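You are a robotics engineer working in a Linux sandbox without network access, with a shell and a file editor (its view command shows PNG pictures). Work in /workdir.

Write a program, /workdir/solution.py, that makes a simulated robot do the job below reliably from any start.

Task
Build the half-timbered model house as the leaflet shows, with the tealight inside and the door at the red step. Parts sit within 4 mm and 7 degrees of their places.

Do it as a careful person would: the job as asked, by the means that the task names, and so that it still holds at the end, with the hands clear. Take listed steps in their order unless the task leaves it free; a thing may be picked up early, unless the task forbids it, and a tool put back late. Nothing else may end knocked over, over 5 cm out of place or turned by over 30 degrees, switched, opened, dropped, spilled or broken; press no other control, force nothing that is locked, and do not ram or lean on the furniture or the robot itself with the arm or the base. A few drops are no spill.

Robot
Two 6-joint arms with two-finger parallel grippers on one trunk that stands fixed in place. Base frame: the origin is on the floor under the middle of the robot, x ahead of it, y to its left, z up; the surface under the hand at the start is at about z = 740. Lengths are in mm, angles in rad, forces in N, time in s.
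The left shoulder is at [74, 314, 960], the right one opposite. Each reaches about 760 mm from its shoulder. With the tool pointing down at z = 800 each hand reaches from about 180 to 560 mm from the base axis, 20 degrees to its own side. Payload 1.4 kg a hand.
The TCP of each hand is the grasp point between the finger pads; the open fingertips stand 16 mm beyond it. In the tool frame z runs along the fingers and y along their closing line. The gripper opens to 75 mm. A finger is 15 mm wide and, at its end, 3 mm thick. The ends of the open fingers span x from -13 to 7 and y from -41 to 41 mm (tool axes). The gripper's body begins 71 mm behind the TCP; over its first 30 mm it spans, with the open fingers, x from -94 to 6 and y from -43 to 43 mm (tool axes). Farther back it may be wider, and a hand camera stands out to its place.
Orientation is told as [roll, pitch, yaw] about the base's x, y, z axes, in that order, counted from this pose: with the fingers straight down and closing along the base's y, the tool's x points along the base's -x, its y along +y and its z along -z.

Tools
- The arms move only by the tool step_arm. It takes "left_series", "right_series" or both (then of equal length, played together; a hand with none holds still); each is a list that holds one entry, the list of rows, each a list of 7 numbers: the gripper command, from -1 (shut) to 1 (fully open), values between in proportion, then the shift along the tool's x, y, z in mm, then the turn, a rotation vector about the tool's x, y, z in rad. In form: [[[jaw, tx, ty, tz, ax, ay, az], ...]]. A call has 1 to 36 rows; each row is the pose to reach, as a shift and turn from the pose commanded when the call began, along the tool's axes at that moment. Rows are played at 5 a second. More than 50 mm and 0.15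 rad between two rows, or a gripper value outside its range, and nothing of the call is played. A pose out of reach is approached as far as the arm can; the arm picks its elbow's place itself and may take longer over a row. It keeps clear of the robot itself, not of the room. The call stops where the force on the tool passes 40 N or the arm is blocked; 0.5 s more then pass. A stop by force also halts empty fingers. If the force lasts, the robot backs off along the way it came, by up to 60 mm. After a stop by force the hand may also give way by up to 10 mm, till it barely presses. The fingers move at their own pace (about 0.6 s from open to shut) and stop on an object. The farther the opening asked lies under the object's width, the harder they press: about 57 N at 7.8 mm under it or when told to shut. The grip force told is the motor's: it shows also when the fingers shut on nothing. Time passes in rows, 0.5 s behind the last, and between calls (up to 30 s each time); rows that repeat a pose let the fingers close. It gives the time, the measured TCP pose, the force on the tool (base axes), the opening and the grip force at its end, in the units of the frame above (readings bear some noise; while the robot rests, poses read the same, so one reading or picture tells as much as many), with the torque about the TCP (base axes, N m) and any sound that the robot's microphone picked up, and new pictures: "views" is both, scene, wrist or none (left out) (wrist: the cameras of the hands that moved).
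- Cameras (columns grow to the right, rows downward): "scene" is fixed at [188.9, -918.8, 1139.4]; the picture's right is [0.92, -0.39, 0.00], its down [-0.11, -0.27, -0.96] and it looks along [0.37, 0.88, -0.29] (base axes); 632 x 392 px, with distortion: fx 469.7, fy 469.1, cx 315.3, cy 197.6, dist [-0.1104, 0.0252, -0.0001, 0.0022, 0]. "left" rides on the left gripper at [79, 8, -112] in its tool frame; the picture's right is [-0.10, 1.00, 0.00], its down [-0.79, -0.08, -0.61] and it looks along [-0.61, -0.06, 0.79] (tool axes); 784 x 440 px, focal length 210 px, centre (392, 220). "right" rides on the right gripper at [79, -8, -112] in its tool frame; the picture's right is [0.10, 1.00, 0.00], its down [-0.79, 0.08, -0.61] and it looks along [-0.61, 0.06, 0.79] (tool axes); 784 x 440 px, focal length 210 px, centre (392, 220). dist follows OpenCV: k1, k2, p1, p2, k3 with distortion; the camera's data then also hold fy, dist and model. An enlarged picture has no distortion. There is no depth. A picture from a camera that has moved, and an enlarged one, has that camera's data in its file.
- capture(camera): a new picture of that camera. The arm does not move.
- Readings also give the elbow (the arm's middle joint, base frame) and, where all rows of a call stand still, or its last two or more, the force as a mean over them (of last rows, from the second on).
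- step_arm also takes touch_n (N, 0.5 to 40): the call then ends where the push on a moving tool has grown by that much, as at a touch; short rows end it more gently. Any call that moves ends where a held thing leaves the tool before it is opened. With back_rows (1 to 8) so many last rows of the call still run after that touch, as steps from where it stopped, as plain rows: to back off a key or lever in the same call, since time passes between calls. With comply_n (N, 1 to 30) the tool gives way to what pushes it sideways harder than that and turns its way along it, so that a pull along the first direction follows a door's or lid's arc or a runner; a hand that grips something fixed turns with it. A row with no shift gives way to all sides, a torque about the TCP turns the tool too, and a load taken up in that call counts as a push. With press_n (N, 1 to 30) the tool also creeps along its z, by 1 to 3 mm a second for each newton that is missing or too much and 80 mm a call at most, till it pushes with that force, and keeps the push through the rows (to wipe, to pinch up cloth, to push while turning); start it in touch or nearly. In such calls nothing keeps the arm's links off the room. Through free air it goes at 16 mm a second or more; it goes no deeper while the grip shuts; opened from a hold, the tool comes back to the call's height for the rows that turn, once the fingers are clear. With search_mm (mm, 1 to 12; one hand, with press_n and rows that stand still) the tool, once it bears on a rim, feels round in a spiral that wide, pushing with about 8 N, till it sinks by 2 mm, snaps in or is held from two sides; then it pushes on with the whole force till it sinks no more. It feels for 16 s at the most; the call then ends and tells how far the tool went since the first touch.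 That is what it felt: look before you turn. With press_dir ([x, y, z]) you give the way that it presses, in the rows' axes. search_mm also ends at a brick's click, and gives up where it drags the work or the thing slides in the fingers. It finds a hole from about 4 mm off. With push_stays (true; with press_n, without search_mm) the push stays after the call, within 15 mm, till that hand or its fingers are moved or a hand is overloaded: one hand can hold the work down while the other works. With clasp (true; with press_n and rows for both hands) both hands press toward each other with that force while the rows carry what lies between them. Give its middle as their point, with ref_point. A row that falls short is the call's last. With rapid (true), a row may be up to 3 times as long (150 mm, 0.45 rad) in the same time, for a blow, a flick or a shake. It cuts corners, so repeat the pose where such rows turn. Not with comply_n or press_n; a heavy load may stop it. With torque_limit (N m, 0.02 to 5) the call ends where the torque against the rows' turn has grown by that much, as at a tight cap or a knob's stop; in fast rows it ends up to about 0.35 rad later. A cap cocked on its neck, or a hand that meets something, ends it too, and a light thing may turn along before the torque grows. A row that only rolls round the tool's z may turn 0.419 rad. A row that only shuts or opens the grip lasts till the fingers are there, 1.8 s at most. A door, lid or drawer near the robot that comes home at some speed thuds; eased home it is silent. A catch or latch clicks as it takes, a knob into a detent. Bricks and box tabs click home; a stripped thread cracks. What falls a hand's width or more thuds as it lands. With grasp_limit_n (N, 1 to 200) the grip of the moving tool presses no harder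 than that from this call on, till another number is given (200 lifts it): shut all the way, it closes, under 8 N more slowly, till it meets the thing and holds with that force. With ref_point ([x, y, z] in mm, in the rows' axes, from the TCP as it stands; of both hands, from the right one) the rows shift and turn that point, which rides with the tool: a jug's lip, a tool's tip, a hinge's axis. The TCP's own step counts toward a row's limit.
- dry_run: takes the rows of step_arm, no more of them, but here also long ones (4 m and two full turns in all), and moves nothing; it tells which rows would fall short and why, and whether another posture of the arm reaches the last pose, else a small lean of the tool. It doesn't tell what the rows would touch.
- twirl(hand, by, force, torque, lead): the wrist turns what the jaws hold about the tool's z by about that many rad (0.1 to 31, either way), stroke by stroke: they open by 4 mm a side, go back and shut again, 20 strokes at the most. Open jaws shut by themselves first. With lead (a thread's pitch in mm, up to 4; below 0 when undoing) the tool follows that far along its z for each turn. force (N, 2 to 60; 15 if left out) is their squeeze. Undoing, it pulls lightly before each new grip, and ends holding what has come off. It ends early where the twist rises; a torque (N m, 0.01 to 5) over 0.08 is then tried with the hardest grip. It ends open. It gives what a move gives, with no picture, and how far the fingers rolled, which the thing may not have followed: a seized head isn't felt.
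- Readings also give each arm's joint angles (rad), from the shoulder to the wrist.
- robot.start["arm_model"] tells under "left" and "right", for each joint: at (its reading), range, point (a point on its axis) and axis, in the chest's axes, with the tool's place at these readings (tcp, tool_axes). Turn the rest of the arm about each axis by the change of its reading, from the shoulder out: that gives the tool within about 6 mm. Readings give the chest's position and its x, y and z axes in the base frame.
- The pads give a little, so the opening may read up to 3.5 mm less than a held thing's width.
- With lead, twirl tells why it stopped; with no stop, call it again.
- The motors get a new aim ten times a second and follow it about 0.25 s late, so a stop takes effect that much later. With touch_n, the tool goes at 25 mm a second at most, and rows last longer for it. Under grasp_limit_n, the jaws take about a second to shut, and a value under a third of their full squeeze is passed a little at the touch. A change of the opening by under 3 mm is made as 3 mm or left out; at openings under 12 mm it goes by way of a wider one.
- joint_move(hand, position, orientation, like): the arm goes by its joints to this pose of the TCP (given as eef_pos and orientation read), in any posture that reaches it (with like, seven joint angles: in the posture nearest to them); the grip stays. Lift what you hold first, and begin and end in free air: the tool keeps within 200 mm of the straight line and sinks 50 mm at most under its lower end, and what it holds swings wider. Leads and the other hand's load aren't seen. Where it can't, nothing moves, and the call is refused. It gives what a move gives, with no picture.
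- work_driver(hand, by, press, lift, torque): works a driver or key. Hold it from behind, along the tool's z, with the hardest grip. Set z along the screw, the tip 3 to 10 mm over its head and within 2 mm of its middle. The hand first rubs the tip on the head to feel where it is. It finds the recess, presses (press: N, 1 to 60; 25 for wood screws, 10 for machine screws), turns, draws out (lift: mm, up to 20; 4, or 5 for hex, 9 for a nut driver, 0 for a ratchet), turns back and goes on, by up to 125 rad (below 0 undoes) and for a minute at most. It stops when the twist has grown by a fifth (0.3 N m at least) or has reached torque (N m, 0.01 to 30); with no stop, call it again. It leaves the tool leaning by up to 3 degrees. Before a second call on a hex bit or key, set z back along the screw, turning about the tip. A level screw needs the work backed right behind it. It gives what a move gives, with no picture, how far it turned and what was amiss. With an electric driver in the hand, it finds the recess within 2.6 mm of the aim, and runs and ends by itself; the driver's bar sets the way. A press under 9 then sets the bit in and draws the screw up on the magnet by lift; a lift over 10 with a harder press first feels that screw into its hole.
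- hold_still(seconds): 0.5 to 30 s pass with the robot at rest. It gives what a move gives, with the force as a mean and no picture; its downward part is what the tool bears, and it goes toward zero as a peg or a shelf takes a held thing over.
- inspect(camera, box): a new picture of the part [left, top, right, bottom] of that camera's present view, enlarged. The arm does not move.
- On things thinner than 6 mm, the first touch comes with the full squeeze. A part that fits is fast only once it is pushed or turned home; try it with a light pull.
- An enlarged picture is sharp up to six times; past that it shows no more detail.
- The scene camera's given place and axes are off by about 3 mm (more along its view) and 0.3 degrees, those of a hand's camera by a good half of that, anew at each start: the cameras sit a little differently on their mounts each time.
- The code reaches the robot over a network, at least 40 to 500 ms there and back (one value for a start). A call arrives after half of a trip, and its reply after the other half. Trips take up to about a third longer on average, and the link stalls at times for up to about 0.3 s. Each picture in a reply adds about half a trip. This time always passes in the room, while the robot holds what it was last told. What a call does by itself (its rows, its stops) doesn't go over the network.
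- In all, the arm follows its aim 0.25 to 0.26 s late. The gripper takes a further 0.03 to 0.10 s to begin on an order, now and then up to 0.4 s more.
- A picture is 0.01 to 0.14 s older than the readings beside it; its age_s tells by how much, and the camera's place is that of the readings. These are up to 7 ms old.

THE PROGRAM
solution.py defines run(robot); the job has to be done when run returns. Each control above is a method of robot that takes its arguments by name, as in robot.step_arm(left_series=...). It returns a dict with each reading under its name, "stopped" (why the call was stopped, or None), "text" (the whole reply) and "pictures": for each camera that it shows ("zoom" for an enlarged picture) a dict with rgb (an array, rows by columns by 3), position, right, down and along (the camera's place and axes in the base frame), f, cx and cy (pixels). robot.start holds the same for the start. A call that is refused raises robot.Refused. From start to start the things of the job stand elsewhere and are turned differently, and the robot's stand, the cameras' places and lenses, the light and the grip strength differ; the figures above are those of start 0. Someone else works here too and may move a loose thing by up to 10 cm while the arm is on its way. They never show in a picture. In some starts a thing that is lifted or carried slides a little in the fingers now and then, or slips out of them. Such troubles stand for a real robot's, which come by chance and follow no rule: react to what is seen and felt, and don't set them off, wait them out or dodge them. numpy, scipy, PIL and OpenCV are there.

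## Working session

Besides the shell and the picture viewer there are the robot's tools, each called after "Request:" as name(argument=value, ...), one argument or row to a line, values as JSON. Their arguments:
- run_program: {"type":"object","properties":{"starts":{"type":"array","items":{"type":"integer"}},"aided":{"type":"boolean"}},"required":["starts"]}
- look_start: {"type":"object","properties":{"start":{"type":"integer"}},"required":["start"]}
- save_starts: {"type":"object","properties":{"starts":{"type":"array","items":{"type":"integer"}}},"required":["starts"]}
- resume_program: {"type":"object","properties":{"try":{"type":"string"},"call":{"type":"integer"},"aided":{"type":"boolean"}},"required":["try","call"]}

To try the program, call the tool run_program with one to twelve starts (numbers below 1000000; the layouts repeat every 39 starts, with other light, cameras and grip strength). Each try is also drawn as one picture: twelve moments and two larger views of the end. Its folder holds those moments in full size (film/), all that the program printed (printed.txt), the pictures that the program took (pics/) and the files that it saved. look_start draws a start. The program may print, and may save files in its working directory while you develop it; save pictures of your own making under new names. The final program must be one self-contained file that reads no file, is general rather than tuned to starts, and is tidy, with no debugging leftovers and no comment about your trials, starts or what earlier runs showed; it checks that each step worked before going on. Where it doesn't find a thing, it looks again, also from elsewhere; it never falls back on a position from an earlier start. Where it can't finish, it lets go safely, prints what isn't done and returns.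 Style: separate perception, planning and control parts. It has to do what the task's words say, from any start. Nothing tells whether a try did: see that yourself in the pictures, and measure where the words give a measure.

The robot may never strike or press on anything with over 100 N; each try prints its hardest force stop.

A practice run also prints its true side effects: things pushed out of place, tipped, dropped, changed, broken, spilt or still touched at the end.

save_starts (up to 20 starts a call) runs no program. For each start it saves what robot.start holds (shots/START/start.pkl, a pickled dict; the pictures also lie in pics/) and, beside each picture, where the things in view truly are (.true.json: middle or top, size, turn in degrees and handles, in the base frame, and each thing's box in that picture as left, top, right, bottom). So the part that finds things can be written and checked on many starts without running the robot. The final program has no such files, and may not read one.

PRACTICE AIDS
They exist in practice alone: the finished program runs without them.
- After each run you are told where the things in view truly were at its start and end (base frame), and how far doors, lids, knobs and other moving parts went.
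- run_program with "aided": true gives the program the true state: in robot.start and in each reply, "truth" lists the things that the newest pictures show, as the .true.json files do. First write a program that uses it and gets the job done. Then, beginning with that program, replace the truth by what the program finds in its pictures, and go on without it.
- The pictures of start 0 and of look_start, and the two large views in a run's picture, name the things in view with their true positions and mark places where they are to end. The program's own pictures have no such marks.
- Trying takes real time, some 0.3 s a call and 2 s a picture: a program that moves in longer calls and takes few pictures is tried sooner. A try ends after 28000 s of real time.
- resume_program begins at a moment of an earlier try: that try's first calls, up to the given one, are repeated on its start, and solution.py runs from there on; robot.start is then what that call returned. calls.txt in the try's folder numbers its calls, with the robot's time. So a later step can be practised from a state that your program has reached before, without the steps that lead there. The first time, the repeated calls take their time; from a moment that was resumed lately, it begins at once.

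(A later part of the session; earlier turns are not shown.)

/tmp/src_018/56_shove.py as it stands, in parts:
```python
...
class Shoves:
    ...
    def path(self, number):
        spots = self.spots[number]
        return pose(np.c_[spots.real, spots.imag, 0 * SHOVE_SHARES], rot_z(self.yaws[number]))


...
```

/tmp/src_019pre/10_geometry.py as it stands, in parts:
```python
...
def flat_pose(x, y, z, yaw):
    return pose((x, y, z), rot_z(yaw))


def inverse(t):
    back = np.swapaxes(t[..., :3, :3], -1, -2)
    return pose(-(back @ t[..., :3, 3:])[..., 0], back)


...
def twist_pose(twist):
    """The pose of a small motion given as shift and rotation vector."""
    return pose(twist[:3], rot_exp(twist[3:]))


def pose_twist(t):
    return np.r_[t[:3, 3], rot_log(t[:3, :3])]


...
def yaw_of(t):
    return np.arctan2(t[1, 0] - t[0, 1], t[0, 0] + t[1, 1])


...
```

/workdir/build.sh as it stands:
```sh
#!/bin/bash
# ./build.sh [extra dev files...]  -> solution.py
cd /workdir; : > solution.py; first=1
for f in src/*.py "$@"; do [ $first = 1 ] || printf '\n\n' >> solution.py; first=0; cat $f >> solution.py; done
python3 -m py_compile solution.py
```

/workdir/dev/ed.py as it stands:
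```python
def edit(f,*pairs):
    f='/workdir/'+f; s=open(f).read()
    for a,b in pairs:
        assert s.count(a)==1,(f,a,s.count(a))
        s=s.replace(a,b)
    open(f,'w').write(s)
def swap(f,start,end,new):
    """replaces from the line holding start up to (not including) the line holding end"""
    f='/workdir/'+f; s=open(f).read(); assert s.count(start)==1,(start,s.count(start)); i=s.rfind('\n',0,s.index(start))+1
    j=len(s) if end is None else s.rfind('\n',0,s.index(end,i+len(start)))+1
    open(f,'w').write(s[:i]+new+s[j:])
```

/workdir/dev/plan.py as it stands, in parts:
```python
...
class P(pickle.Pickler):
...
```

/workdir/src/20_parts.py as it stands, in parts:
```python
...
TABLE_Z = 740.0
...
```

```bash
cd /workdir && ./build.sh dev/hook.py && (timeout 560 python3 dev/mock.py 19 > /tmp/m19.txt 2>&1 &) ; timeout 560 python3 dev/mock.py 4 > /tmp/m4.txt 2>&1; tail -5 /tmp/m19.txt /tmp/m4.txt; cat dev/mock.py | head -120
```

```text
"""kinematic stand-in for the robot: python3 dev/mock.py LAYOUT [event=callno ...]"""
import os; os.environ['OPENBLAS_NUM_THREADS']='1'
exec(open('/workdir/dev/plan.py').read().split("def lean")[0])
class Mock:
    class Refused(Exception): pass
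    def __init__(s,n,events={}):
        W,G=world(n); s.rng=np.random.default_rng(n); s.t=0; s.events=events; s.grabs=0
        s.things=W.things; s.plinth=W.things[0]
        for t in s.things:
            if t.support is None: t.place=flat_pose(*t.pose[:2,3],TABLE_Z+t.kind.stand,yaw_of(t.pose))
        s.h={h.name:h for h in W.hands}; s.mount={}; s.cmd={}; s.held={}
        for h in W.hands:
            h.errors[-6:]=0; s.mount[h.name]=h.camera.place@twist_pose(s.rng.normal(size=6)*[1,1,1,.002,.002,.002]); h.read_joints=np.array([-.5,.1,1.6,1.4,1.57,-.5]); h.update(); s.cmd[h.name]=forward(h.read_joints,h.side); h.opening=75.
        s.start=s.reply(); s.start['pictures']={n:s.render(n,[0,0,784,440]) for n in s.h}
    def reply(s,stopped=None):
        r=dict(stopped=stopped,text='',time_s=s.t)
        for n,h in s.h.items():
            T=forward(h.read_joints,h.side); r[n+'_eef_pos']=T[:3,3].tolist(); r[n+'_orientation']=Rotation.from_matrix(T[:3,:3]@FINGERS_DOWN).as_euler('xyz').tolist(); r[n+'_width']=round(h.opening,1); r[n+'_force']=[0,0,0]; r[n+'_joint angles']=[0]*7
        return r
    def render(s,n,box):
        h=s.h[n]; z=784/(box[2]-box[0]); f=210*z; c=(np.array([392,220])-box[:2])*z; cam=h.camera.pose; back=inverse(cam); K=2
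        im=np.full((440*K,784*K,3),140,np.uint8); D=np.zeros((440*K,784*K),np.float32)
        bodies=[(t.kind.shape,t.pose) for t in s.things]+[(sh,o.pose@p) for o in s.h.values() for sh,p in hand_bodies(o.opening) if sh is not CAMERA_MOUNT or o is not h]+[(TOP,np.eye(4))]
        for sh,p in bodies:
            T=back@p
            for so in sh.solids:
                P=apply(T,so.corners)
                for face,pl in zip(so.faces,so.planes):
                    nrm=T[:3,:3]@pl[:3]; d=nrm@P[face[0]]
                    if d>=0: continue
                    Q=P[face]
                    if Q[:,2].max()<5: continue
                    if Q[:,2].min()<5:
                        R=[]
                        for a,b in zip(Q,np.roll(Q,-1,0)):
                            if a[2]>=5: R.append(a)
                            if (a[2]>=5)!=(b[2]>=5): R.append(a+(b-a)*(5-a[2])/(b[2]-a[2]))
                        Q=np.array(R)
                    u=(f*Q[:,:2]/Q[:,2:]+c)*K-.5; lo=np.maximum(np.floor(u.min(0)),0).astype(int); hi=np.minimum(np.ceil(u.max(0))+1,(784*K,440*K)).astype(int)
                    if (hi<=lo).any(): continue
                    X=np.arange(lo[0],hi[0],dtype=np.float32)[None]; Y=np.arange(lo[1],hi[1],dtype=np.float32)[:,None]
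                    e=np.roll(u,-1,0)-u; sg=np.sign((u[:,0]*e[:,1]-u[:,1]*e[:,0]).sum()); m=True
                    for a,b in zip(u.astype(np.float32),(e*sg).astype(np.float32)): m=m&(b[0]*(Y-a[1])>=b[1]*(X-a[0]))
                    w=np.float32(nrm/d); inv=(w[0]*((X+.5)/K-np.float32(c[0]))/f+w[2])+w[1]*((Y+.5)/K-np.float32(c[1]))/f
                    Dv=D[lo[1]:hi[1],lo[0]:hi[0]]; m&=inv>Dv; Dv[m]=inv[m]
                    im[lo[1]:hi[1],lo[0]:hi[0]][m]=np.array(list(COLOURS.values())[so.colour])*(.78+.25*(p[:3,:3]@pl[:3])@[.4,.25,.88])
        told=forward(h.read_joints,h.side)@s.mount[n]
        return dict(rgb=cv2.resize(im,(784,440),interpolation=cv2.INTER_AREA),f=f,cx=c[0],cy=c[1],position=told[:3,3],right=told[:3,0],down=told[:3,1],along=told[:3,2])
    def inspect(s,camera,box): s.t+=.4; return dict(pictures=dict(zoom=s.render(camera,np.array(box,float))),text='',stopped=None)
    def joint_move(s,hand,position,orientation,like=None):
        s.cmd[hand]=pose(position,Rotation.from_euler('xyz',orientation).as_matrix()@FINGERS_DOWN); s.t+=1; return s.reply()
    def seats(s,t):
        out=[(s.plinth,pl@tu) for st in LEAFLET for k,pl in st if k is t.kind for tu in k.turns]
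        return out+[(r,pl@pose(rotation=rot_z(a*np.pi/2))) for r in s.things for k,pl in RACKED.get(r.kind,()) if k.depth==t.kind.depth for a in range(4)]
    def let_go(s,n,rest=None):
        t=s.held.pop(n); T=t.pose
        for sup,pl in s.seats(t) if rest is None else ():
            d,a=gap(T,sup.pose@pl)
            if d<9 and a<20*DEG: t.support,t.place=sup,pl; return
        t.support,t.place=None,T if rest is None and T[2,2]<.9 else flat_pose(*T[:2,3],0,yaw_of(T))@(pose((0,0,TABLE_Z+t.kind.stand)) if rest is None else rest)
    def step_arm(s,**k):
        n='left' if 'left_series' in k else 'right'; h=s.h[n]; rows=np.array(k[n+'_series'][0]); assert len(rows)<=36; last=c0=s.cmd[n]
        for r in rows:
            T=c0@twist_pose(r[1:]); d,a=gap(last,T); assert d<=50 and a<=.15 and abs(r[0])<=1,(d,a,r); last=T
        s.cmd[n]=T; h.read_joints=joints_for(T,h.side)+s.rng.normal(size=6)*.0007; h.read_joints-=push_lead(h.read_joints,h.side,UP*(.3+(s.held[n].kind.weight if n in s.held else 0))); h.update(); s.t+=.8+.2*len(rows); want=(rows[-1,0]+1)*37.5
        if n in s.held:
            t=s.held[n]; s.moves+=1
            if want>h.opening: s.let_go(n); h.opening=want
            else:
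                ev=s.events.get(f'g{s.grabs}m{s.moves}')
                if ev=='slide': t.place=pose((0,0,PAD))@twist_pose(np.array([2,0,3,0,.12,0]))@pose((0,0,-PAD))@t.place
                if ev=='drop':
                    R=[t.kind.lying(r,TABLE_Z) for r in t.kind.falls] or [None]
                    s.let_go(n,R[s.rng.integers(len(R))]); t.place=next(p for k in range(999) if clearance([(t.kind.hull,np.eye(4))],(p:=shifted(t.place,np.r_[s.rng.normal(size=2)*k*2,0]))[None],[Body(o.kind.hull,o.pose) for o in s.things if o is not t])>8 and 230<p[0,3]<650); h.opening=0; return s.reply('the held thing left the tool')
                low=max([-(inverse(sup.pose@pl)@t.pose)[2,3] for sup,pl in s.seats(t) if gap(t.pose,sup.pose@pl)[0]<40 and gap(t.pose,sup.pose@pl)[1]<.4]+[TABLE_Z-corners_of(t)[:,2].min()])
                if low>0:
                    nr=t.pose[:3,2] if t.pose[2,2]>.5 else UP; Jn=tool_jacobian(h.joints,h.side).T@np.r_[nr,np.cross(t.pose[:3,3]-h.pose[:3,3],nr)]; h.read_joints=h.read_joints+Jn/STIFFNESS*low/(Jn@(Jn/STIFFNESS)); h.update()
        elif want<1 and h.opening>1:
            h.opening=0; best=None
            for t in s.things:
                T=inverse(h.pose)@t.pose
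                if np.linalg.norm(T[:3,3])>130: continue
                for pt,ang,w,_ in t.kind.holds:
                    d=apply(T,pt)-(0,0,PAD); ax=np.array([0,1.,0]) if ang is None else T[:3,:3]@(ang if np.ndim(ang) else [np.cos(ang),np.sin(ang),0])
                    c=np.linalg.norm(d)+8*(1-abs(ax[1]))
                    if c<12 and (best is None or c<best[0]): best=c,t,T,d,ax*np.sign(ax[1]),w
            if best:
                c,t,T,d,ax,w=best; cr=np.cross(ax,[0,1,0]); t.support=h; t.place=shifted(turned_about(T,d+(0,0,PAD),rot_exp(unit(cr)*np.arcsin(np.linalg.norm(cr)))),(0,-d[1],0)); s.held[n]=t; h.opening=w-1.5; s.grabs+=1; s.moves=0
                ev=s.events.get(f'g{s.grabs}')
                if ev: o=s.things[int(ev)]; o.place=shifted(turned_about(o.place,o.place[:3,3],rot_z(.3)),(-30,45,0))
        else: h.opening=want
        return s.reply()
TOP=Shape([block(150,990,-620,730,700,740,TABLE)])
if __name__=='__main__':
    exec(open('/workdir/dev/hook.py').read()); _Dev.snap='snap' in sys.argv
    n=int(sys.argv[1]); os.makedirs(f'/workdir/mock/{n}',exist_ok=True); os.chdir(f'/workdir/mock/{n}')
    m=Mock(n,dict(a.split('=') for a in sys.argv[2:] if '=' in a))
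    _wrap(Builder,'shove',before=lambda b,s:setattr(m,'shoving',s))
    def _pushed(*a):
        t=min((t for t in m.things if t.kind is m.shoving.thing.kind),key=lambda t:gap(t.pose,m.shoving.thing.pose)[0]); t.place=t.place@twist_pose(pose_twist(m.shoving.path[-1])*(1+.1*m.rng.normal(size=6)))
    _wrap(Arm,'push',after=_pushed)
    run(m)
    _bi.print('truly on plinth:',sum(t.support is m.plinth for t in m.things))tail: option used in invalid context -- 5
```

```bash
cd /workdir && tail -n 5 /tmp/m19.txt; tail -n 5 /tmp/m4.txt; grep -E "SHOVE|TAKE|SET|PRINT" mock/4/trace.txt | cut -c1-170 | head -50
```

```text
built 0 t 275 pics 39 cpu 113 e tealight in. | 272s Setback: there is no way to build the tealight in. | 275s Not built in: tealight, corner post, corner post, corner post, corner post, wall post, wall post, plaster panel, plaster panel, brick panel, brick panel, window panel, door panel, timber frame, gable, gable, ridge beam, roof half, roof half, chimney.
truly on plinth: 0
  12.0 c10  SHOVE plinth right (459,-30,740 y-86) -> (391,-38,740 y-103) lean 10
  39.2 c26  SHOVED (382,-39,740 y-104) off [-9 -1] -1
  39.2 c26  SHOVE plinth left (382,-39,740 y-104) -> (316,-20,740 y-87) lean 0
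  67.2 c42  SHOVED (315,-19,740 y-86) off [-1 1] 0
  67.2 c42  SHOVE plinth right (315,-19,740 y-86) -> (299,62,740 y-93) lean 0
  95.0 c58  SHOVED (300,56,740 y-93) off [1 -6] 0
  95.0 c58  TAKE corner post left (403,329,757 y-9) cost 0.3 lean 0 slack 0 grip [0.0 0.0 68.0] cpu 63
 112.0 c66  SHOVE tealight left (636,148,740 y-12) -> (670,116,740 y-12) lean 20
 136.2 c83  SHOVED (626,103,740 y6) off [-45 -13] 18
 136.2 c83  SHOVE tealight left (626,103,740 y6) -> (669,84,740 y6) lean 28
 221.8 c123 SHOVED (602,60,767 y-9) off [-67 -24] -16
 221.8 c123 SET corner post (403,329,757 y-99) cost 0.2 lean 0 REST
 242.2 c134 TAKE ridge beam right (623,-39,746 y-73) cost 3.7 lean 40 slack 0 grip [0.0 0.0 34.5] cpu 86
 258.0 c142 SET ridge beam (505,-468,746 y-111) cost 0.1 lean 40 REST
 272.0 c149 PRINT Setback: there is no way to build the tealight in.
 272.0 c149 PRINT Setback: there is no way to build the tealight in.
 272.0 c149 PRINT Setback: there is no way to build the tealight in.
 272.0 c149 PRINT Setback: there is no way to build the tealight in.
 272.0 c149 PRINT Setback: there is no way to build the tealight in.
 272.0 c149 PRINT Setback: there is no way to build the tealight in.
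 272.0 c149 PRINT Setback: there is no way to build the tealight in.
 272.0 c149 PRINT Setback: there is no way to build the tealight in.
 272.0 c149 PRINT Setback: there is no way to build the tealight in.
 272.0 c149 PRINT Setback: there is no way to build the tealight in.
 275.2 c150 PRINT Not built in: tealight, corner post, corner post, corner post, corner post, wall post, wall post, plaster panel, plaster panel, brick panel, brick panel
```

```bash
cd /workdir && cat /tmp/t.py; cat src/20_parts.py | sed -n 1,250p
```

```text
import os; os.environ['OPENBLAS_NUM_THREADS']='1'
exec(open('/workdir/dev/state.py').read())
for f in sorted(glob.glob('runs/018_start52/snap/*.pkl')):
    n=int(f[-8:-4])
    if not 218<n<262: continue
    W,h,v,tr=snap('018_start52',n); S=Sight(W); t=[t for t in W.things if t.kind is PLASTER_PANEL][0]; PL=Planner(W)
    W.reset(t,None,UNSEEN,ON_TABLE); boards=[e for e in W.things if e.kind in BOARD_TOPS]; floors=Room(None,np.full(MAP_SIZE,TABLE_Z),PL.standing([t])).heights
    def allowed(p): return (np.linalg.norm(p[:,:2]-(459,206),axis=1)<160)&(look_up(floors,p)>p[:,2]-5)
    t0=time.time(); log=[]; o=S.try_candidate
    def tc(v,t,p): f=o(v,t,p); log.append((round(f.quality,2),f.count)); return f
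    S.try_candidate=tc; ok=S.find([v],t,allowed,boards)
    print(n,h.name,ok,(apply(t.pose,t.kind.shape.middle).round(),round(np.arccos(t.pose[2,2])/DEG),round(yaw_of(t.pose)/DEG)) if ok else '',len(log),sorted(log)[-3:],'elev %.0f'%(np.arcsin(unit(h.camera.pose[:3,3]-(446,269,790))[2])/DEG),'%.1fs'%(time.time()-t0))
# ======================================================================
# The kit: what each part looks like, where it can be held, where it goes
# ======================================================================

COLOURS = {
    "unknown": (0, 0, 0), "hand": (30, 30, 30), "table": (70, 86, 64), "wood": (150, 115, 76),
    "stone": (82, 77, 71), "red": (108, 40, 31), "brass": (110, 78, 20), "dark": (14, 11, 9),
    "timber": (52, 37, 29), "plaster": (135, 130, 118), "brick": (104, 62, 45),
    "green": (40, 80, 55), "blue": (38, 67, 117), "yellow": (157, 137, 71),
}
(UNKNOWN, HAND, TABLE, WOOD, STONE, RED, BRASS, DARK, TIMBER, PLASTER, BRICK, GREEN, BLUE,
 YELLOW) = range(len(COLOURS))

TABLE_Z = 740.0
BOARD_Z = 24.0
FRAME_Z = BOARD_Z + 78.0
GABLE_Z = FRAME_Z + 15.0
RIDGE_Z = GABLE_Z + 66.0
CHIMNEY_Z = RIDGE_Z + 22.0
SOCKETS = [(x, y) for x in (-75, 0, 75) for y in (-45, 45)]
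ROOT_HALF = np.sqrt(0.5)
MAKESHIFT = 3.1


class Kind:
    """A kind of thing.

    A hold is a pad point, the closing direction, the width and a cost; from MAKESHIFT on, it only does
    for moving the thing about the table. A shove is the point where a fingertip goes, the way that it
    pushes, the height of the wall that it meets, and how high up that wall it may touch. The falls
    are the turns by which the thing can come to lie on a side.
    """

    def __init__(self, name, solids, hull=None, turns=1, holds=(), depth=0.0, stand=0.0, weight=0.2, shoves=(), falls=()):
        self.name, self.weight, self.shoves, self.falls = name, weight, shoves, falls
        self.shape = Shape(solids, round_about_z=turns > 4)
        self.hull = self.shape if hull is None else Shape(hull)
        self.turns = [flat_pose(0, 0, 0, 2 * np.pi * k / turns) for k in range(turns)]
        self.holds = holds
        self.depth = depth  # how far it is guided, along its own z, on the way into its place
        self.stand = stand  # height of its origin over the table when it stands upright
        self.slender = bool(falls) and self.hull.high[2] > 60
        self.leanings = [rot_exp(rot_log(falls[0]) * share) for share in (0.28, 0.5, 0.84) if self.slender]

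    def lying(self, turn, floor):
        """Its pose when it lies turned like this on a floor, with its middle over the origin."""
        return pose(np.r_[-(turn @ self.shape.middle)[:2], floor - (self.hull.corners @ turn[2]).min()], turn)


def bar(a, b, width):
    """The outline of a strip between two points."""
    a, b = np.array(a, float), np.array(b, float)
    side = unit(np.array([a[1] - b[1], b[0] - a[0]])) * width / 2
    return [a - side, b - side, b + side, a + side]


def shoves_around(half_x, half_y, along_x, along_y, floor, wall, highest=np.inf, askew=(0.0,)):
    """Shoves against the four walls of a rectangle."""
    return [(point, heading + turn, wall, highest) for turn in askew for s in (-1, 1) for point, heading in
            [((x, s * half_y, floor), -s * np.pi / 2) for x in along_x]
            + [((s * half_x, y, floor), (s + 1) * np.pi / 2) for y in along_y]]


def side_falls(count):
    return [rot_y(np.pi / 2) @ rot_z(k * np.pi / 2) for k in range(count)]


def shallow_holds(z, aside, width, cost):
    """Holds near each face of a square upright, for the fingertips alone."""
    return [((-s * aside * np.sin(angle), s * aside * np.cos(angle), z), angle, width, cost)
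            for angle in (0, np.pi / 2) for s in (-1, 1)]


def plinth_kind():
    hull = [block(-104.5, 104.5, -74.6, 74.6, 0, 12, STONE), block(-88, 88, -58, 58, 12, BOARD_Z, WOOD),
            block(-59.8, -15.2, -72.8, -58, 12, 20.5, RED)]
    outer, inner = circle(22.8, sides=14), circle(20, sides=14)
    ring = [prism([outer[k - 1], outer[k], inner[k], inner[k - 1]], BOARD_Z, 27.3, BRASS) for k in range(14)]
    holes = [block(x - 6.45, x + 6.45, y - 6.45, y + 6.45, BOARD_Z - 0.3, BOARD_Z + 0.02, DARK)
             for x, y in SOCKETS]
    shoves = [(point, *rest) for point, *rest in shoves_around(88, 58, (-73, -40, 0, 40, 73), (-43, 0, 43), 12, 12, askew=(-0.2, 0.2))
              if not (point[1] == -58 and -70 < point[0] < -5)]
    return Kind("plinth", hull + ring + holes, hull + [prism(circle(23.1, sides=8), BOARD_Z, 28, BRASS)],
                weight=12.0, shoves=shoves)


def tealight_kind():
    body = prism(circle(19, sides=32), 0, 18.2, PLASTER)
    flame = [taper(circle(2.9, sides=10), circle(3.9, sides=10), 18.2, 22.5, BRASS),
             taper(circle(3.9, sides=10), circle(1.1, sides=10), 22.5, 32.5, BRASS)]
    hull = [prism(circle(18.8, sides=12), 0, 18.2, PLASTER), block(-3.5, 3.5, -3.5, 3.5, 18.2, 33, BRASS)]
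    holds = [((0, 0, z), angle, 38, cost) for angle in np.arange(12) * np.pi / 12
             for z, cost in ((16.0, 0.0), (19.0, 0.6))]
    shoves = [((-19 * np.cos(angle), -19 * np.sin(angle), 9), angle, 9, 9) for angle in np.arange(24) * np.pi / 12]
    return Kind("tealight", [body] + flame, hull, 12, holds, 3.0, shoves=shoves, falls=side_falls(1))


def post_kind(name, peg, corner):
    if corner:
        body = [(-10, 6, -10, 6), (6, 10, -10, -3.6), (-10, -3.6, 6, 10), (3.6, 10, 3.6, 10)]
    else:
        body = [(-6, 6, -3.6, 3.6), (-10, 10, 3.6, 10), (-10, 10, -10, -3.6)]
    tenon = block(-5.8, 5.8, -5.8, 5.8, -11, 0, TIMBER)
    top = 78 + peg
    solids = [block(*sides, 0, 78, TIMBER) for sides in body] + [
        tenon, prism(circle(3.9, sides=12), 78, top - 2, WOOD),
        taper(circle(3.9, sides=12), circle(2.7, sides=12), top - 2, top, WOOD)]
    hull = [block(-10, 10, -10, 10, 0, 78, TIMBER), tenon, prism(circle(4, sides=6), 78, top, WOOD)]
    holds = [((0, 0, z), angle, 20, cost) for angle in (0, np.pi / 2) for z, cost in ((60, 0.0), (68, 0.2))]
    holds += shallow_holds(60, 5, 20, 1.5)
    return Kind(name, solids, hull, 1 if corner else 2, holds, 11.0, 11.0, falls=side_falls(4 if corner else 2))


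def panel_kind(name, half, ground, prints):
    solids = [block(-half, half, -2.98, 2.98, 0, 77, WOOD), block(0.02 - half, half - 0.02, -3, 3, 0.02, 76.98, ground)]
    solids += [prism(outline, -3.01 - 0.01 * k, 3.01 + 0.01 * k, colour, 1)
               for k, (outline, colour) in enumerate(prints)]
    holds = [((x, 0, z), np.pi / 2, 6, abs(x) / 40 + cost) for x in (0, -8, 8, -15, 15)
             for z, cost in ((62, 0.0), (69, 0.4))]
    holds += [((0, y, z), 0, 2 * half, MAKESHIFT) for y in (-8.5, 8.5) for z in (44, 64) if 2 * half < 65]
    return Kind(name, solids, [block(-half, half, -3, 3, 0, 77, ground)], 2, holds, 78.0, falls=[rot_x(np.pi / 2)])


def braces(half):
    return [(bar((-half * side, 2.5), (half * side, 74.5), 6.8), TIMBER) for side in (-1, 1)]


def frame_kind():
    beams = [block(-85, 85, 35, 55, 0, 14.8, TIMBER), block(-85, 85, -55, -35, 0, 14.8, TIMBER)]
    beams += [block(x - 10, x + 10, -35, 35, 0, 14.8, TIMBER) for x in (-75, 0, 75)]
    holes = [prism(circle(4.75, x, y, 12), 14.5, 14.82, DARK) for x, y in SOCKETS]
    holds = [((0, y, z), 0, 20, abs(y) / 20 + cost) for y in (0, -12, 12) for z, cost in ((11.5, 0.0), (14.5, 0.6))]
    shoves = shoves_around(85, 55, (-65, 0, 65), (-35, 35), 2, 13) + shoves_around(-65, -35, (-37, 37), (0,), 2, 13)
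    return Kind("timber frame", beams + holes, beams, 2, holds, 25.0, weight=1.1, shoves=shoves)


def gable_kind():
    beam = block(-10, 10, -80, 80, 0, 12, TIMBER)
    wall = prism([(-70, 12), (70, 12), (16, 66), (-16, 66)], -4, 4, PLASTER, 0)
    extras, prints = [], [rectangle(-3.6, 3.6, 12, 65.98), rectangle(-40, 40, 34, 39.8)]
    for s in (-1, 1):
        extras.append(prism([(7.7 * s, 66), (16 * s, 66), (7.7 * s, 74.1)], -4, 4, TIMBER, 0))
        extras.append(prism([(70.7 * s, 12), (80 * s, 12), (76.3 * s, 17.6)], -6, 6, TIMBER, 0))
        prints.append([(60.3 * s, 12), (69.9 * s, 12), (15.9 * s, 65.98), (6.3 * s, 65.98)])
    prints = [prism(outline, -4.02, 4.02, TIMBER, 0) for outline in prints]
    holds = [((0, y, z), 0, 8, cost) for y, z, cost in ((0, 50, 0.0), (0, 58, 0.3), (-20, 48, 0.9), (20, 48, 0.9))]
    shoves = shoves_around(10, 80, (0,), (-74, 74), 2, 16, 9)
    return Kind("gable", [beam, wall] + extras + prints, [beam, wall] + extras, 2, holds, 10.0, weight=0.7, shoves=shoves)


def ridge_kind():
    hull = [block(-100, 100, -6.9, 6.9, 0, 22, TIMBER),
            taper(rectangle(-69, 69, -6.8, 6.8), rectangle(-70.4, 70.4, -6.8, 6.8), -6, 0, TIMBER),
            block(-3.8, 3.8, -3.8, 3.8, 22, 31.7, WOOD)]
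    holds = [((0, 0, z), np.pi / 2, 13.8, cost) for z, cost in ((12, 0.0), (17, 0.3))]
    holds += [((x, 0, 15), np.pi / 2, 13.8, 1.6) for x in (-30, 30)]
    holds += [((x, 0, 17), np.pi / 2, 13.8, 2.6) for x in (-50, 50)]
    holds += [((0, 0, z), 0, 7.6, MAKESHIFT) for z in (32, 34.5)]
    shoves = shoves_around(0, 6.9, (-60, -30, 30, 60), (), -4, 26, 6) + shoves_around(100, 6.9, (-88, 88), (0,), 2, 20, 12)
    return Kind("ridge beam", hull, hull, 2, holds, 8.1, 6.0, 0.5, shoves)


def roof_kind():
    def at(x, up, back=0.0):
        """A point of the dormer, up its front and back from it."""
        return x, -25.6 + ROOT_HALF * (up + back), 6 + ROOT_HALF * (up - back)

    def pane(half, low, high, proud, colour):
        outline = rectangle(-half, half, low, high)
        return Solid([at(*p, -proud) for p in outline], [at(*p, 0.2) for p in outline], colour)

    front = [(-13.1, 29.5), (13.1, 29.5), (0, 41.6)]
    hull = [block(-100, 100, -42.95, 42.95, 0, 6, RED),
            prism([at(0, 0)[1:], at(0, 29.5)[1:], at(0, 29.5, 29.5)[1:]], -13.1, 13.1, PLASTER, 0),
            Solid([at(*p, 0.05) for p in front], [at(*p, p[1]) for p in front], RED)]
    hull += [block(x - 4, x + 4, -26, 26, -5, 0, WOOD) for x in (-65.5, 65.5)]
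    prints = [Solid([at(*p) for p in front], [at(*p, 0.05) for p in front], PLASTER),
              pane(7.8, 7.7, 27.4, 0.02, TIMBER), pane(6.0, 9.5, 25.6, 0.04, YELLOW)]
    holds = [((0, -4.7, z), 0, 26.2, cost) for z, cost in ((16.5, 0.0), (19, 0.4), (21, 1.0))]
    shoves = shoves_around(100, 43, (-85, -45, 45, 85), (-28, 0, 28), -2, 8, askew=(-0.2, 0.2))
    return Kind("roof half", hull + prints, hull, 1, holds, 7.5, 5.0, 0.9, shoves)


def chimney_kind():
    solids = [block(-11.8, 11.8, -11.8, 11.8, 0, 34.5, BRICK), block(-13.7, 13.7, -13.7, 13.7, 34.5, 37.5, STONE)]
    holds = [((0, 0, z), angle, 27.4, cost) for angle in (0, np.pi / 2) for z, cost in ((31, 0.0), (36, 0.3))]
    return Kind("chimney", solids, solids, 4, holds + shallow_holds(37, 9, 27.4, 1.0), 9.7, weight=0.1,
                shoves=shoves_around(12, 12, (-4, 4), (-4, 4), 6, 31, 6), falls=side_falls(1))


PLINTH, TEALIGHT, FRAME = plinth_kind(), tealight_kind(), frame_kind()
GABLE, RIDGE, ROOF, CHIMNEY = gable_kind(), ridge_kind(), roof_kind(), chimney_kind()
CORNER_POST, WALL_POST = post_kind("corner post", 25, True), post_kind("wall post", 13, False)
PLASTER_PANEL = panel_kind("plaster panel", 30.9, PLASTER,
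                           braces(28.5) + [(rectangle(-30.85, 30.85, 35.4, 41.6), TIMBER)])
BRICK_PANEL = panel_kind("brick panel", 38.45, BRICK, braces(36))
DOOR_PANEL = panel_kind("door panel", 30.9, PLASTER,
                        [(rectangle(-21, 21, 0.1, 66.7), TIMBER), (rectangle(-18, 18, 0.1, 63.4), GREEN)])
WINDOW_PANEL = panel_kind("window panel", 30.9, PLASTER,
                          [(rectangle(-24.7, 24.7, 25.5, 64), BLUE), (rectangle(-12.5, 12.5, 28.5, 61.5), YELLOW),
                           (rectangle(-30.85, 30.85, 20.5, 25.5), TIMBER)])
POST_RACK = Kind("post rack", [block(-75, 75, -48, 48, 0, 16.7, WOOD)])
PANEL_RACK = Kind("panel rack", [block(-100, 100, -61, 61, 0, 16.7, WOOD)])
RACK_DEPTH = 13.0
BOARD_TOPS = {POST_RACK: 16.7, PANEL_RACK: 16.7, PLINTH: BOARD_Z}
LOPSIDED = (PLINTH, ROOF, POST_RACK)  # these look nearly the same when turned half round
TABLE_TOP = Shape([block(-3000, 3000, -3000, 3000, TABLE_Z - 30, TABLE_Z, TABLE)])

RACKED = {
    POST_RACK: [(kind, flat_pose(x, y, 17, yaw * DEG)) for kind, x, y, yaw in (
        (CORNER_POST, -52, 26, 0), (CORNER_POST, 0, 26, -90), (CORNER_POST, 52, 26, 0),
        (CORNER_POST, -52, -26, -90), (WALL_POST, 0, -26, 0), (WALL_POST, 52, -26, -90))],
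    PANEL_RACK: [(kind, pose((x, y, 4))) for kind, x, y in (
        (DOOR_PANEL, -54, -46), (WINDOW_PANEL, 54, -46), (PLASTER_PANEL, -54, 0),
        (PLASTER_PANEL, 54, 0), (BRICK_PANEL, -54, 46), (BRICK_PANEL, 54, 46))],
}


def roof_seat(yaw):
    """A roof half lies on the gables' slopes with its eave against their stops."""
    eave = pose((0, -70.3, GABLE_Z + 11.7), rot_x(45 * DEG))
    return flat_pose(0, 0, 0, yaw) @ eave @ pose((0, 42.95, 0))


# The parts that a part rests on, and the points on them that decide where it goes.
CARRIERS = {
    GABLE: (FRAME, [(x, y, 15) for x, y in SOCKETS]),
    RIDGE: (GABLE, [(0, 0, 66)]),
    ROOF: (GABLE, [(0, 0, 45)]),
    CHIMNEY: (RIDGE, [(-4, 0, 28), (4, 0, 28)]),
}
PEG_TOPS = (103.0, 91.0)  # a panel passes these on its way down to the grooves
ENTRY_SHIFTS = {ROOF: (0.0, 2.2)}  # where the way in lies beside the place itself
SIDE_PLAY = {ROOF: 2.7}  # farther aside than this, a runner rides on a gable

# The leaflet's steps: the parts of each, with their places on the plinth.
LEAFLET = [
    [(TEALIGHT, pose((0, 0, BOARD_Z)))],
    [(CORNER_POST, flat_pose(x, y, BOARD_Z, yaw * DEG))
     for x, y, yaw in ((-75, -45, 0), (75, -45, 90), (75, 45, 180), (-75, 45, -90))],
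    [(WALL_POST, pose((0, y, BOARD_Z))) for y in (-45, 45)],
    [(PLASTER_PANEL, pose((x, 45, BOARD_Z))) for x in (-37.5, 37.5)],
    [(BRICK_PANEL, flat_pose(x, 0, BOARD_Z, 90 * DEG)) for x in (-75, 75)],
    [(WINDOW_PANEL, pose((37.5, -45, BOARD_Z))), (DOOR_PANEL, pose((-37.5, -45, BOARD_Z)))],
    [(FRAME, pose((0, 0, FRAME_Z)))],
    [(GABLE, pose((x, 0, GABLE_Z))) for x in (-75, 75)],
    [(RIDGE, pose((0, 0, RIDGE_Z)))],
    [(ROOF, roof_seat(yaw)) for yaw in (0, np.pi)],
    [(CHIMNEY, pose((0, 0, CHIMNEY_Z)))],
]
```

```bash
cd /workdir && tail -n 3 mock/19/trace.txt | cut -c1-200; cat /tmp/m19.txt; python3 - <<'E'
exec(open('dev/ed.py').read())
edit('dev/mock.py',("t.place=t.place@twist_pose(pose_twist(m.shoving.path[-1])*(1+.1*m.rng.normal(size=6)))","P=m.shoving.thing.pose; t.place=P@twist_pose(pose_twist(m.shoving.path[-1])*(1+.1*m.rng.normal(size=6)))@inverse(P)@t.place; t.place=flat_pose(*t.place[:2,3],TABLE_Z+t.kind.stand,yaw_of(t.place))"))
E
cat src/56_shove.py
```

```text
 655.0 c390   view left zoom 2.7
 655.0 c390     fit plinth q0.88 n338 [0.0 -0.0 -0.1][-0.1 0.0 0.0] 
 655.0 c390     fit plinth q0.88 n338 [0.0 -0.0 -0.1][-0.1 0.0 0.0] wide
# ======================================================================
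# Planning: shoving a thing over the table, with the shut fingertips or with a stick
# ======================================================================

SHOVE_LENGTHS = (40.0, 85.0)
SHOVE_SHARES = np.linspace(0, 1, 7)
SHOVE_GAP = 4.0  # from the fingertips to the wall before they push
YAW_STEPS = 48
TIPS = np.vstack([finger.outline[finger.outline[:, 2] > -35][::2, :3] for finger in FINGERS.values()])
SHOVE_REACH = 735.0
MOST_FETCH_TRIES, MOST_FETCH_PLACES = 1500, 80
AWKWARD = 5.0  # a taking that costs more is worth a shove first
OUT_OF_REACH = 12.0  # what a place costs at which a part can't be taken
LANE = Shape([block(-40, 220, -90, 90, -10, 100, HAND)])  # the room that a leaning hand needs before a part


class Pusher:
    """What shoves: the shut fingertips of either hand, or the foot of a post that one hand holds as a stick."""

    def __init__(self, hand=None, kind=None, place=None):
        self.hand, self.stick = hand, [(kind.hull, place)] if hand else []
        self.tips = np.vstack([TIPS] + [apply(inner, shape.probes) for shape, inner in self.stick])
        self.reach = SHOVE_REACH + (120 if hand else 30)
        leans = range(0, 91, 10) if hand else (*range(-10, 41, 10), 46, 51, 55, 58, 61)
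        self.turns = np.array([rot_y(-lean * DEG) @ rot_x(tilt * DEG) @ rot_z(roll * DEG) @ FINGERS_DOWN
                               for lean in leans for tilt in (-20, 0, 20) for roll in (-90, -70, -45, 0, 45, 70, 90)])


FINGERTIPS = Pusher()


def spot_of(places):
    return places[..., 0, 3] + 1j * places[..., 1, 3]


def pose_key(spots, yaws):
    """Equal for poses on the table that are nearly the same."""
    return np.round(spots / 16) + 100 * np.round(yaws % (2 * np.pi) / (8 * DEG))


def remoteness(places):
    return np.maximum(reach_to(spot_of(places)) - 560, 0) / 14


def reach_to(spots):
    """How far positions, given as complex numbers, lie from the nearer arm."""
    return np.minimum(*(np.abs(spots - complex(*arm_base(side)[:2])) for side in (-1, 1)))


class Shoves:
    """Where each shove takes a kind of thing, in its own frame: positions as complex numbers, and yaws."""

    def __init__(self, kind):
        radius = 0.85 * np.linalg.norm(kind.hull.high[:2])  # at which the table's friction acts
        rows = [(*shove, length * np.clip(radius / 45, 0.55, 1)) for shove in kind.shoves for length in SHOVE_LENGTHS]
        self.points, self.headings, self.walls, self.highest, self.lengths = (np.array(column, float) for column in zip(*rows))
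        self.contacts = contacts = self.points[:, 0] + 1j * self.points[:, 1]
        ways = np.exp(1j * self.headings)
        spins = (contacts.conj() * ways).imag / radius ** 2 + 1e-9
        self.yaws = np.outer(spins * self.lengths / np.abs(ways + 1j * spins * contacts), SHOVE_SHARES)
        self.spots = (ways / (1j * spins))[:, None] * (np.exp(1j * self.yaws) - 1)
        self.paths = pose(np.stack([self.spots.real, self.spots.imag, 0 * self.yaws], -1), rot_z(self.yaws))

    def efforts(self, numbers, gaps):
        return 0.5 + self.lengths[numbers] / 400 + np.maximum(30 - gaps, 0) / 40


shoves_for = functools.cache(Shoves)


class Shove:
    """One hand's shove. The thing's path and the tool's poses are given in the thing's first frame."""

    def __init__(self, hand, thing, number, tools, tip, approach, retreat):
        self.hand, self.thing, self.contact = hand, thing, number // len(SHOVE_LENGTHS)
        self.path, self.tools, self.tip = shoves_for(thing.kind).paths[number], tools, tip
        self.approach, self.retreat, self.cost = approach, retreat, np.inf


def shove_tools(hand, pusher, kind, place, number):
    """For each turn of the tool: its poses along a shove, the same drawn back from the wall, and its touching point."""
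    shoves = shoves_for(kind)
    path = place @ shoves.paths[number]
    contacts = apply(path, shoves.points[number])
    ways = path[:, :3, :3] @ rot_z(shoves.headings[number])[:, 0]
    outward = contacts[0] - arm_base(hand.side)
    turns = rot_z(np.arctan2(outward[1], outward[0])) @ pusher.turns
    points = pusher.tips @ np.swapaxes(turns, 1, 2)
    lowest = points[..., 2].min(1)
    ahead = np.where(points[..., 2] < lowest[:, None] + shoves.walls[number], points @ ways[0], -np.inf)
    touching = ahead > ahead.max(1, keepdims=True) - 1
    touch = (points * touching[..., None]).sum(1) / touching.sum(1)[:, None]
    low = touch[:, 2] - lowest < shoves.highest[number]
    tools = pose(contacts[:, None] - np.c_[touch[:, :2], lowest][low], turns[low])
    return tools, shifted(tools, 1.5 * UP - SHOVE_GAP * ways[:, None]), np.einsum("ni,nij->nj", touch[low], turns[low])


def rough_shove_costs(room, tools):
    costs = np.maximum(station_costs(room, tools[0], UP, 0), station_costs(room, tools[-1], UP, 0))
    return costs + 1.5 * (1 + tools[0, :, 2, 2]) / (1 - np.cos(45 * DEG))


def hand_for_shove(rooms, thing, place, number, pusher=FINGERTIPS):
    """The best way to carry out a shove on a thing at a given pose; None if neither hand can."""
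    shoves, options = shoves_for(thing.kind), []
    for room in rooms:
        distance = np.linalg.norm((apply(place, shoves.points[number]) - arm_base(room.hand.side))[:2])
        futile = (room.hand, number // len(SHOVE_LENGTHS)) in thing.futile
        if distance > pusher.reach or futile or pusher.hand not in (None, room.hand):
            continue
        tools, apart, tips = shove_tools(room.hand, pusher, thing.kind, place, number)
        costs = rough_shove_costs(room, tools)
        options += [(costs[k], room, tools[:, k], apart[:, k], tips[k]) for k in np.flatnonzero(np.isfinite(costs))]
    for _, room, tools, apart, tip in sorted(options, key=lambda option: option[0])[:12]:
        movers = hand_bodies(0) + pusher.stick
        if min(clearance(movers, tools, room.bodies), room.floor_clearance(movers[2:], tools)) > 5:
            places = place @ shoves.paths[number]
            legs = [empty_leg(room, Body(thing.kind.hull, places[k]), apart[k], [(0.0, 0.0)], pusher.stick) for k in (0, -1)]
            if np.isfinite(legs[0].cost + legs[1].cost):
                return Shove(room.hand, thing, number, inverse(place) @ np.r_[apart[:1], tools[1:]], tip, *legs)
    return None


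class Leeway:
    """How much room a kind of thing has on the table, at each position and yaw."""

    def __init__(self, free, kind):
        corners = cv2.convexHull(np.float32(kind.hull.corners[:, :2]))[:, 0] @ (1, 1j)
        rim = np.concatenate([np.linspace(a, b, int(abs(b - a) / 16) + 2) for a, b in zip(corners, np.roll(corners, 1))])
        size, maps = int(np.abs(rim).max() / CELL) + 1, []
        for yaw in np.arange(YAW_STEPS) * 2 * np.pi / YAW_STEPS:
            cells, kernel = np.round(rim * np.exp(1j * yaw) / CELL) + size * (1 + 1j), np.zeros((2 * size + 1,) * 2, np.uint8)
            kernel[cells.real.astype(int), cells.imag.astype(int)] = 1
            maps.append(cv2.erode(np.uint8(np.minimum(free, 255)), kernel))
        self.maps = np.array(maps)

    def at(self, spots, yaws):
        cells = cells_of(np.stack([spots.real, spots.imag], -1))
        steps = np.rint(yaws * YAW_STEPS / (2 * np.pi)).astype(int) % YAW_STEPS
        return self.maps[steps, cells[..., 0], cells[..., 1]].astype(float)


class Outcomes:
    """Places to which a few shoves bring a thing, each with its effort and the shoves that lead there."""

    def __init__(self, thing, leeway, firsts, rounds, region):
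        shoves, self.thing = shoves_for(thing.kind), thing
        spots, yaws = np.array([complex(*thing.pose[:2, 3])]), np.array([yaw_of(thing.pose)])
        efforts, self.routes = np.zeros(1), np.full((1, rounds), -1)
        least_gap, frontier = min(leeway.at(spots, yaws)[0] - 3, 15), np.zeros(1, int)
        for step in range(rounds):
            parents, numbers = (grid.ravel() for grid in np.meshgrid(frontier, firsts if step == 0 else range(len(shoves.spots))))
            new_spots = spots[parents, None] + np.exp(1j * yaws[parents, None]) * shoves.spots[numbers, 2::2]
            new_yaws = yaws[parents, None] + shoves.yaws[numbers, 2::2]
            gaps = leeway.at(new_spots, new_yaws).min(1)
            new_efforts = efforts[parents] + shoves.efforts(numbers, gaps)
            touched = reach_to(spots[parents] + np.exp(1j * yaws[parents]) * shoves.contacts[numbers])
            new_efforts += np.maximum(touched - SHOVE_REACH + 30, 0) / 40
            good = np.flatnonzero((gaps >= least_gap) & region(new_spots[:, -1]) & ((touched < SHOVE_REACH) | (step == 0)))
            good = good[np.argsort(new_efforts[good])]
            known, routes = len(spots), self.routes[parents[good]]
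            routes[:, step] = numbers[good]
            spots, yaws, efforts = np.r_[spots, new_spots[good, -1]], np.r_[yaws, new_yaws[good, -1]], np.r_[efforts, new_efforts[good]]
            kept = np.sort(np.unique(pose_key(spots, yaws), return_index=True)[1])
            spots, yaws, efforts, self.routes = spots[kept], yaws[kept], efforts[kept], np.r_[self.routes, routes][kept]
            frontier = np.random.default_rng(0).permutation(np.arange(known, len(kept)))[:1200]
        self.places = pose(np.c_[spots.real, spots.imag, np.full(len(spots), thing.pose[2, 3])], rot_z(yaws))
        self.efforts, self.gaps = efforts, leeway.at(spots, yaws)

    def sweep(self, number):
        """The poses through which the thing passes on the way to one of the places."""
        places = [self.thing.pose]
        for shove in self.routes[number][self.routes[number] >= 0]:
            places += list(places[-1] @ shoves_for(self.thing.kind).paths[shove, 2::2])
        return np.array(places)


def possible_shoves(rooms, thing):
    return {number: shove for number in range(len(shoves_for(thing.kind).spots))
            if (shove := hand_for_shove(rooms, thing, thing.pose, number))}


def rough_ease(rooms, kind, places):
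    """A guess at what it costs to get a part from each of these places."""
    grips = grips_for(kind)
    tools = places[:, None] @ grips.tools[grips.usual]
    taking = np.min([(station_costs(room, tools, UP, 0) + grips.costs[grips.usual]).min(1) for room in rooms], 0)
    return np.minimum(taking, 5 + remoteness(places))


def plan_fetch(planner, thing, pusher=FINGERTIPS, stuck=False):
    """The first of some shoves that bring a part to where it is easier to take; None if there are none.

    Stuck, the part can't be moved on from where it is, even if it can be taken there.
    """
    if thing.support is not None or thing.pose[2, 2] < 0.99 or not thing.kind.shoves:
        return None
    kind, rooms = thing.kind, [planner.room(hand, [thing]) for hand in planner.world.hands]
    shoves, leeway = shoves_for(kind), Leeway(planner.free_table(planner.standing([thing]), 0), kind)
    least_gap = min(leeway.at(spot_of(thing.pose), yaw_of(thing.pose)) - 3, 15)
    queue, order, seen = [], itertools.count(), set()

    def taking_cost(place):
        return min(Takings(room, kind, place, 0.0).least_cost() for room in rooms)

    def go_on_from(place, effort, first):
        spots, yaws = spot_of(place) + np.exp(1j * yaw_of(place)) * shoves.spots[:, 2::2], yaw_of(place) + shoves.yaws[:, 2::2]
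        gaps = leeway.at(spots, yaws).min(1)
        numbers = np.flatnonzero(gaps >= least_gap)
        efforts = effort + shoves.efforts(numbers, gaps[numbers])
        for number, after, ease in zip(numbers, efforts, rough_ease(rooms, kind, place @ shoves.paths[numbers, -1])):
            heapq.heappush(queue, (after + ease, next(order), after, place, number, first))

    present, best = taking_cost(thing.pose), None
    least = min(np.inf if stuck else present, OUT_OF_REACH + remoteness(thing.pose))
    go_on_from(thing.pose, 0.7, None)
    for _ in range(MOST_FETCH_TRIES):
        if not queue or queue[0][0] > least or len(seen) > MOST_FETCH_PLACES:
            break
        _, _, effort, before, number, first = heapq.heappop(queue)
        place = before @ shoves.paths[number, -1]
        key = pose_key(spot_of(place), yaw_of(place) * (not kind.shape.round_about_z))
        if key not in seen and (shove := hand_for_shove(rooms, thing, before, number, pusher)):
            seen.add(key)
            go_on_from(place, effort, first or shove)
            taking = taking_cost(place)
            cost = effort + min(taking if taking < present - 1 else np.inf, OUT_OF_REACH + remoteness(place))
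            if cost < least:
                best = first or shove
                least = best.cost = cost
    return best


class Raking:
    """A hand takes a post, and shoves a part with it."""

    def __init__(self, thing, post, taking):
        self.thing, self.post, self.taking = thing, post, taking


def plan_raking(planner, thing):
    """How to bring a part nearer that the fingers can't get at; None if no post helps."""
    grips, ways, best = grips_for(CORNER_POST), {}, (np.inf, None)
    for post in planner.world.things:
        if post.kind is CORNER_POST and post.known and not post.built:
            for takings, number in itertools.product(planner.takings(post), np.flatnonzero(grips.plain & (grips.pads[:, 2] > 65))):
                if np.isfinite(takings.costs[number]) and np.isfinite((taking := takings.check(number)).cost):
                    ways.setdefault((taking.hand, round(taking.grip[2, 0], 2)), []).append(Raking(thing, post, taking))
    for raking in (min(alike, key=lambda each: each.taking.cost) for alike in ways.values()):
        if shove := plan_fetch(planner, thing, Pusher(raking.taking.hand, CORNER_POST, inverse(raking.taking.grip))):
            best = min(best, (shove.cost + raking.taking.cost, raking), key=lambda each: each[0])
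    return best[1]


def plan_unblocking(planner, thing):
    """A move that takes a loose part out from between an arm and a part that it can't get at; None if there is none."""
    spot = thing.pose[:3, 3]
    home = min((arm_base(hand.side) - spot for hand in planner.world.hands), key=np.linalg.norm)
    lane = Body(LANE, flat_pose(*spot[:2], TABLE_Z, np.arctan2(home[1], home[0])))
    loose = [each for each in planner.loose_parts()
             if each is not thing and clearance([(each.kind.hull, np.eye(4))], each.pose[None], [lane]) < 0]
    for each in sorted(loose, key=lambda each: gap(each.pose, thing.pose)[0]):
        if move := planner.clearing(each, [lane]) or plan_fetch(planner, each):
            return move
    return None


def plan_move(planner, things, goals):
    """The next move toward having one of some like parts at one of the goals; None if there is none."""
    transfer = planner.next_transfer(things, goals)
    if transfer:
        return transfer.taking.cost > AWKWARD and plan_fetch(planner, transfer.thing) or transfer
    moves = (plan(planner, thing) for plan in (functools.partial(plan_fetch, stuck=True), plan_raking, plan_unblocking)
             for thing in things)
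    return next(filter(None, moves), None)
```

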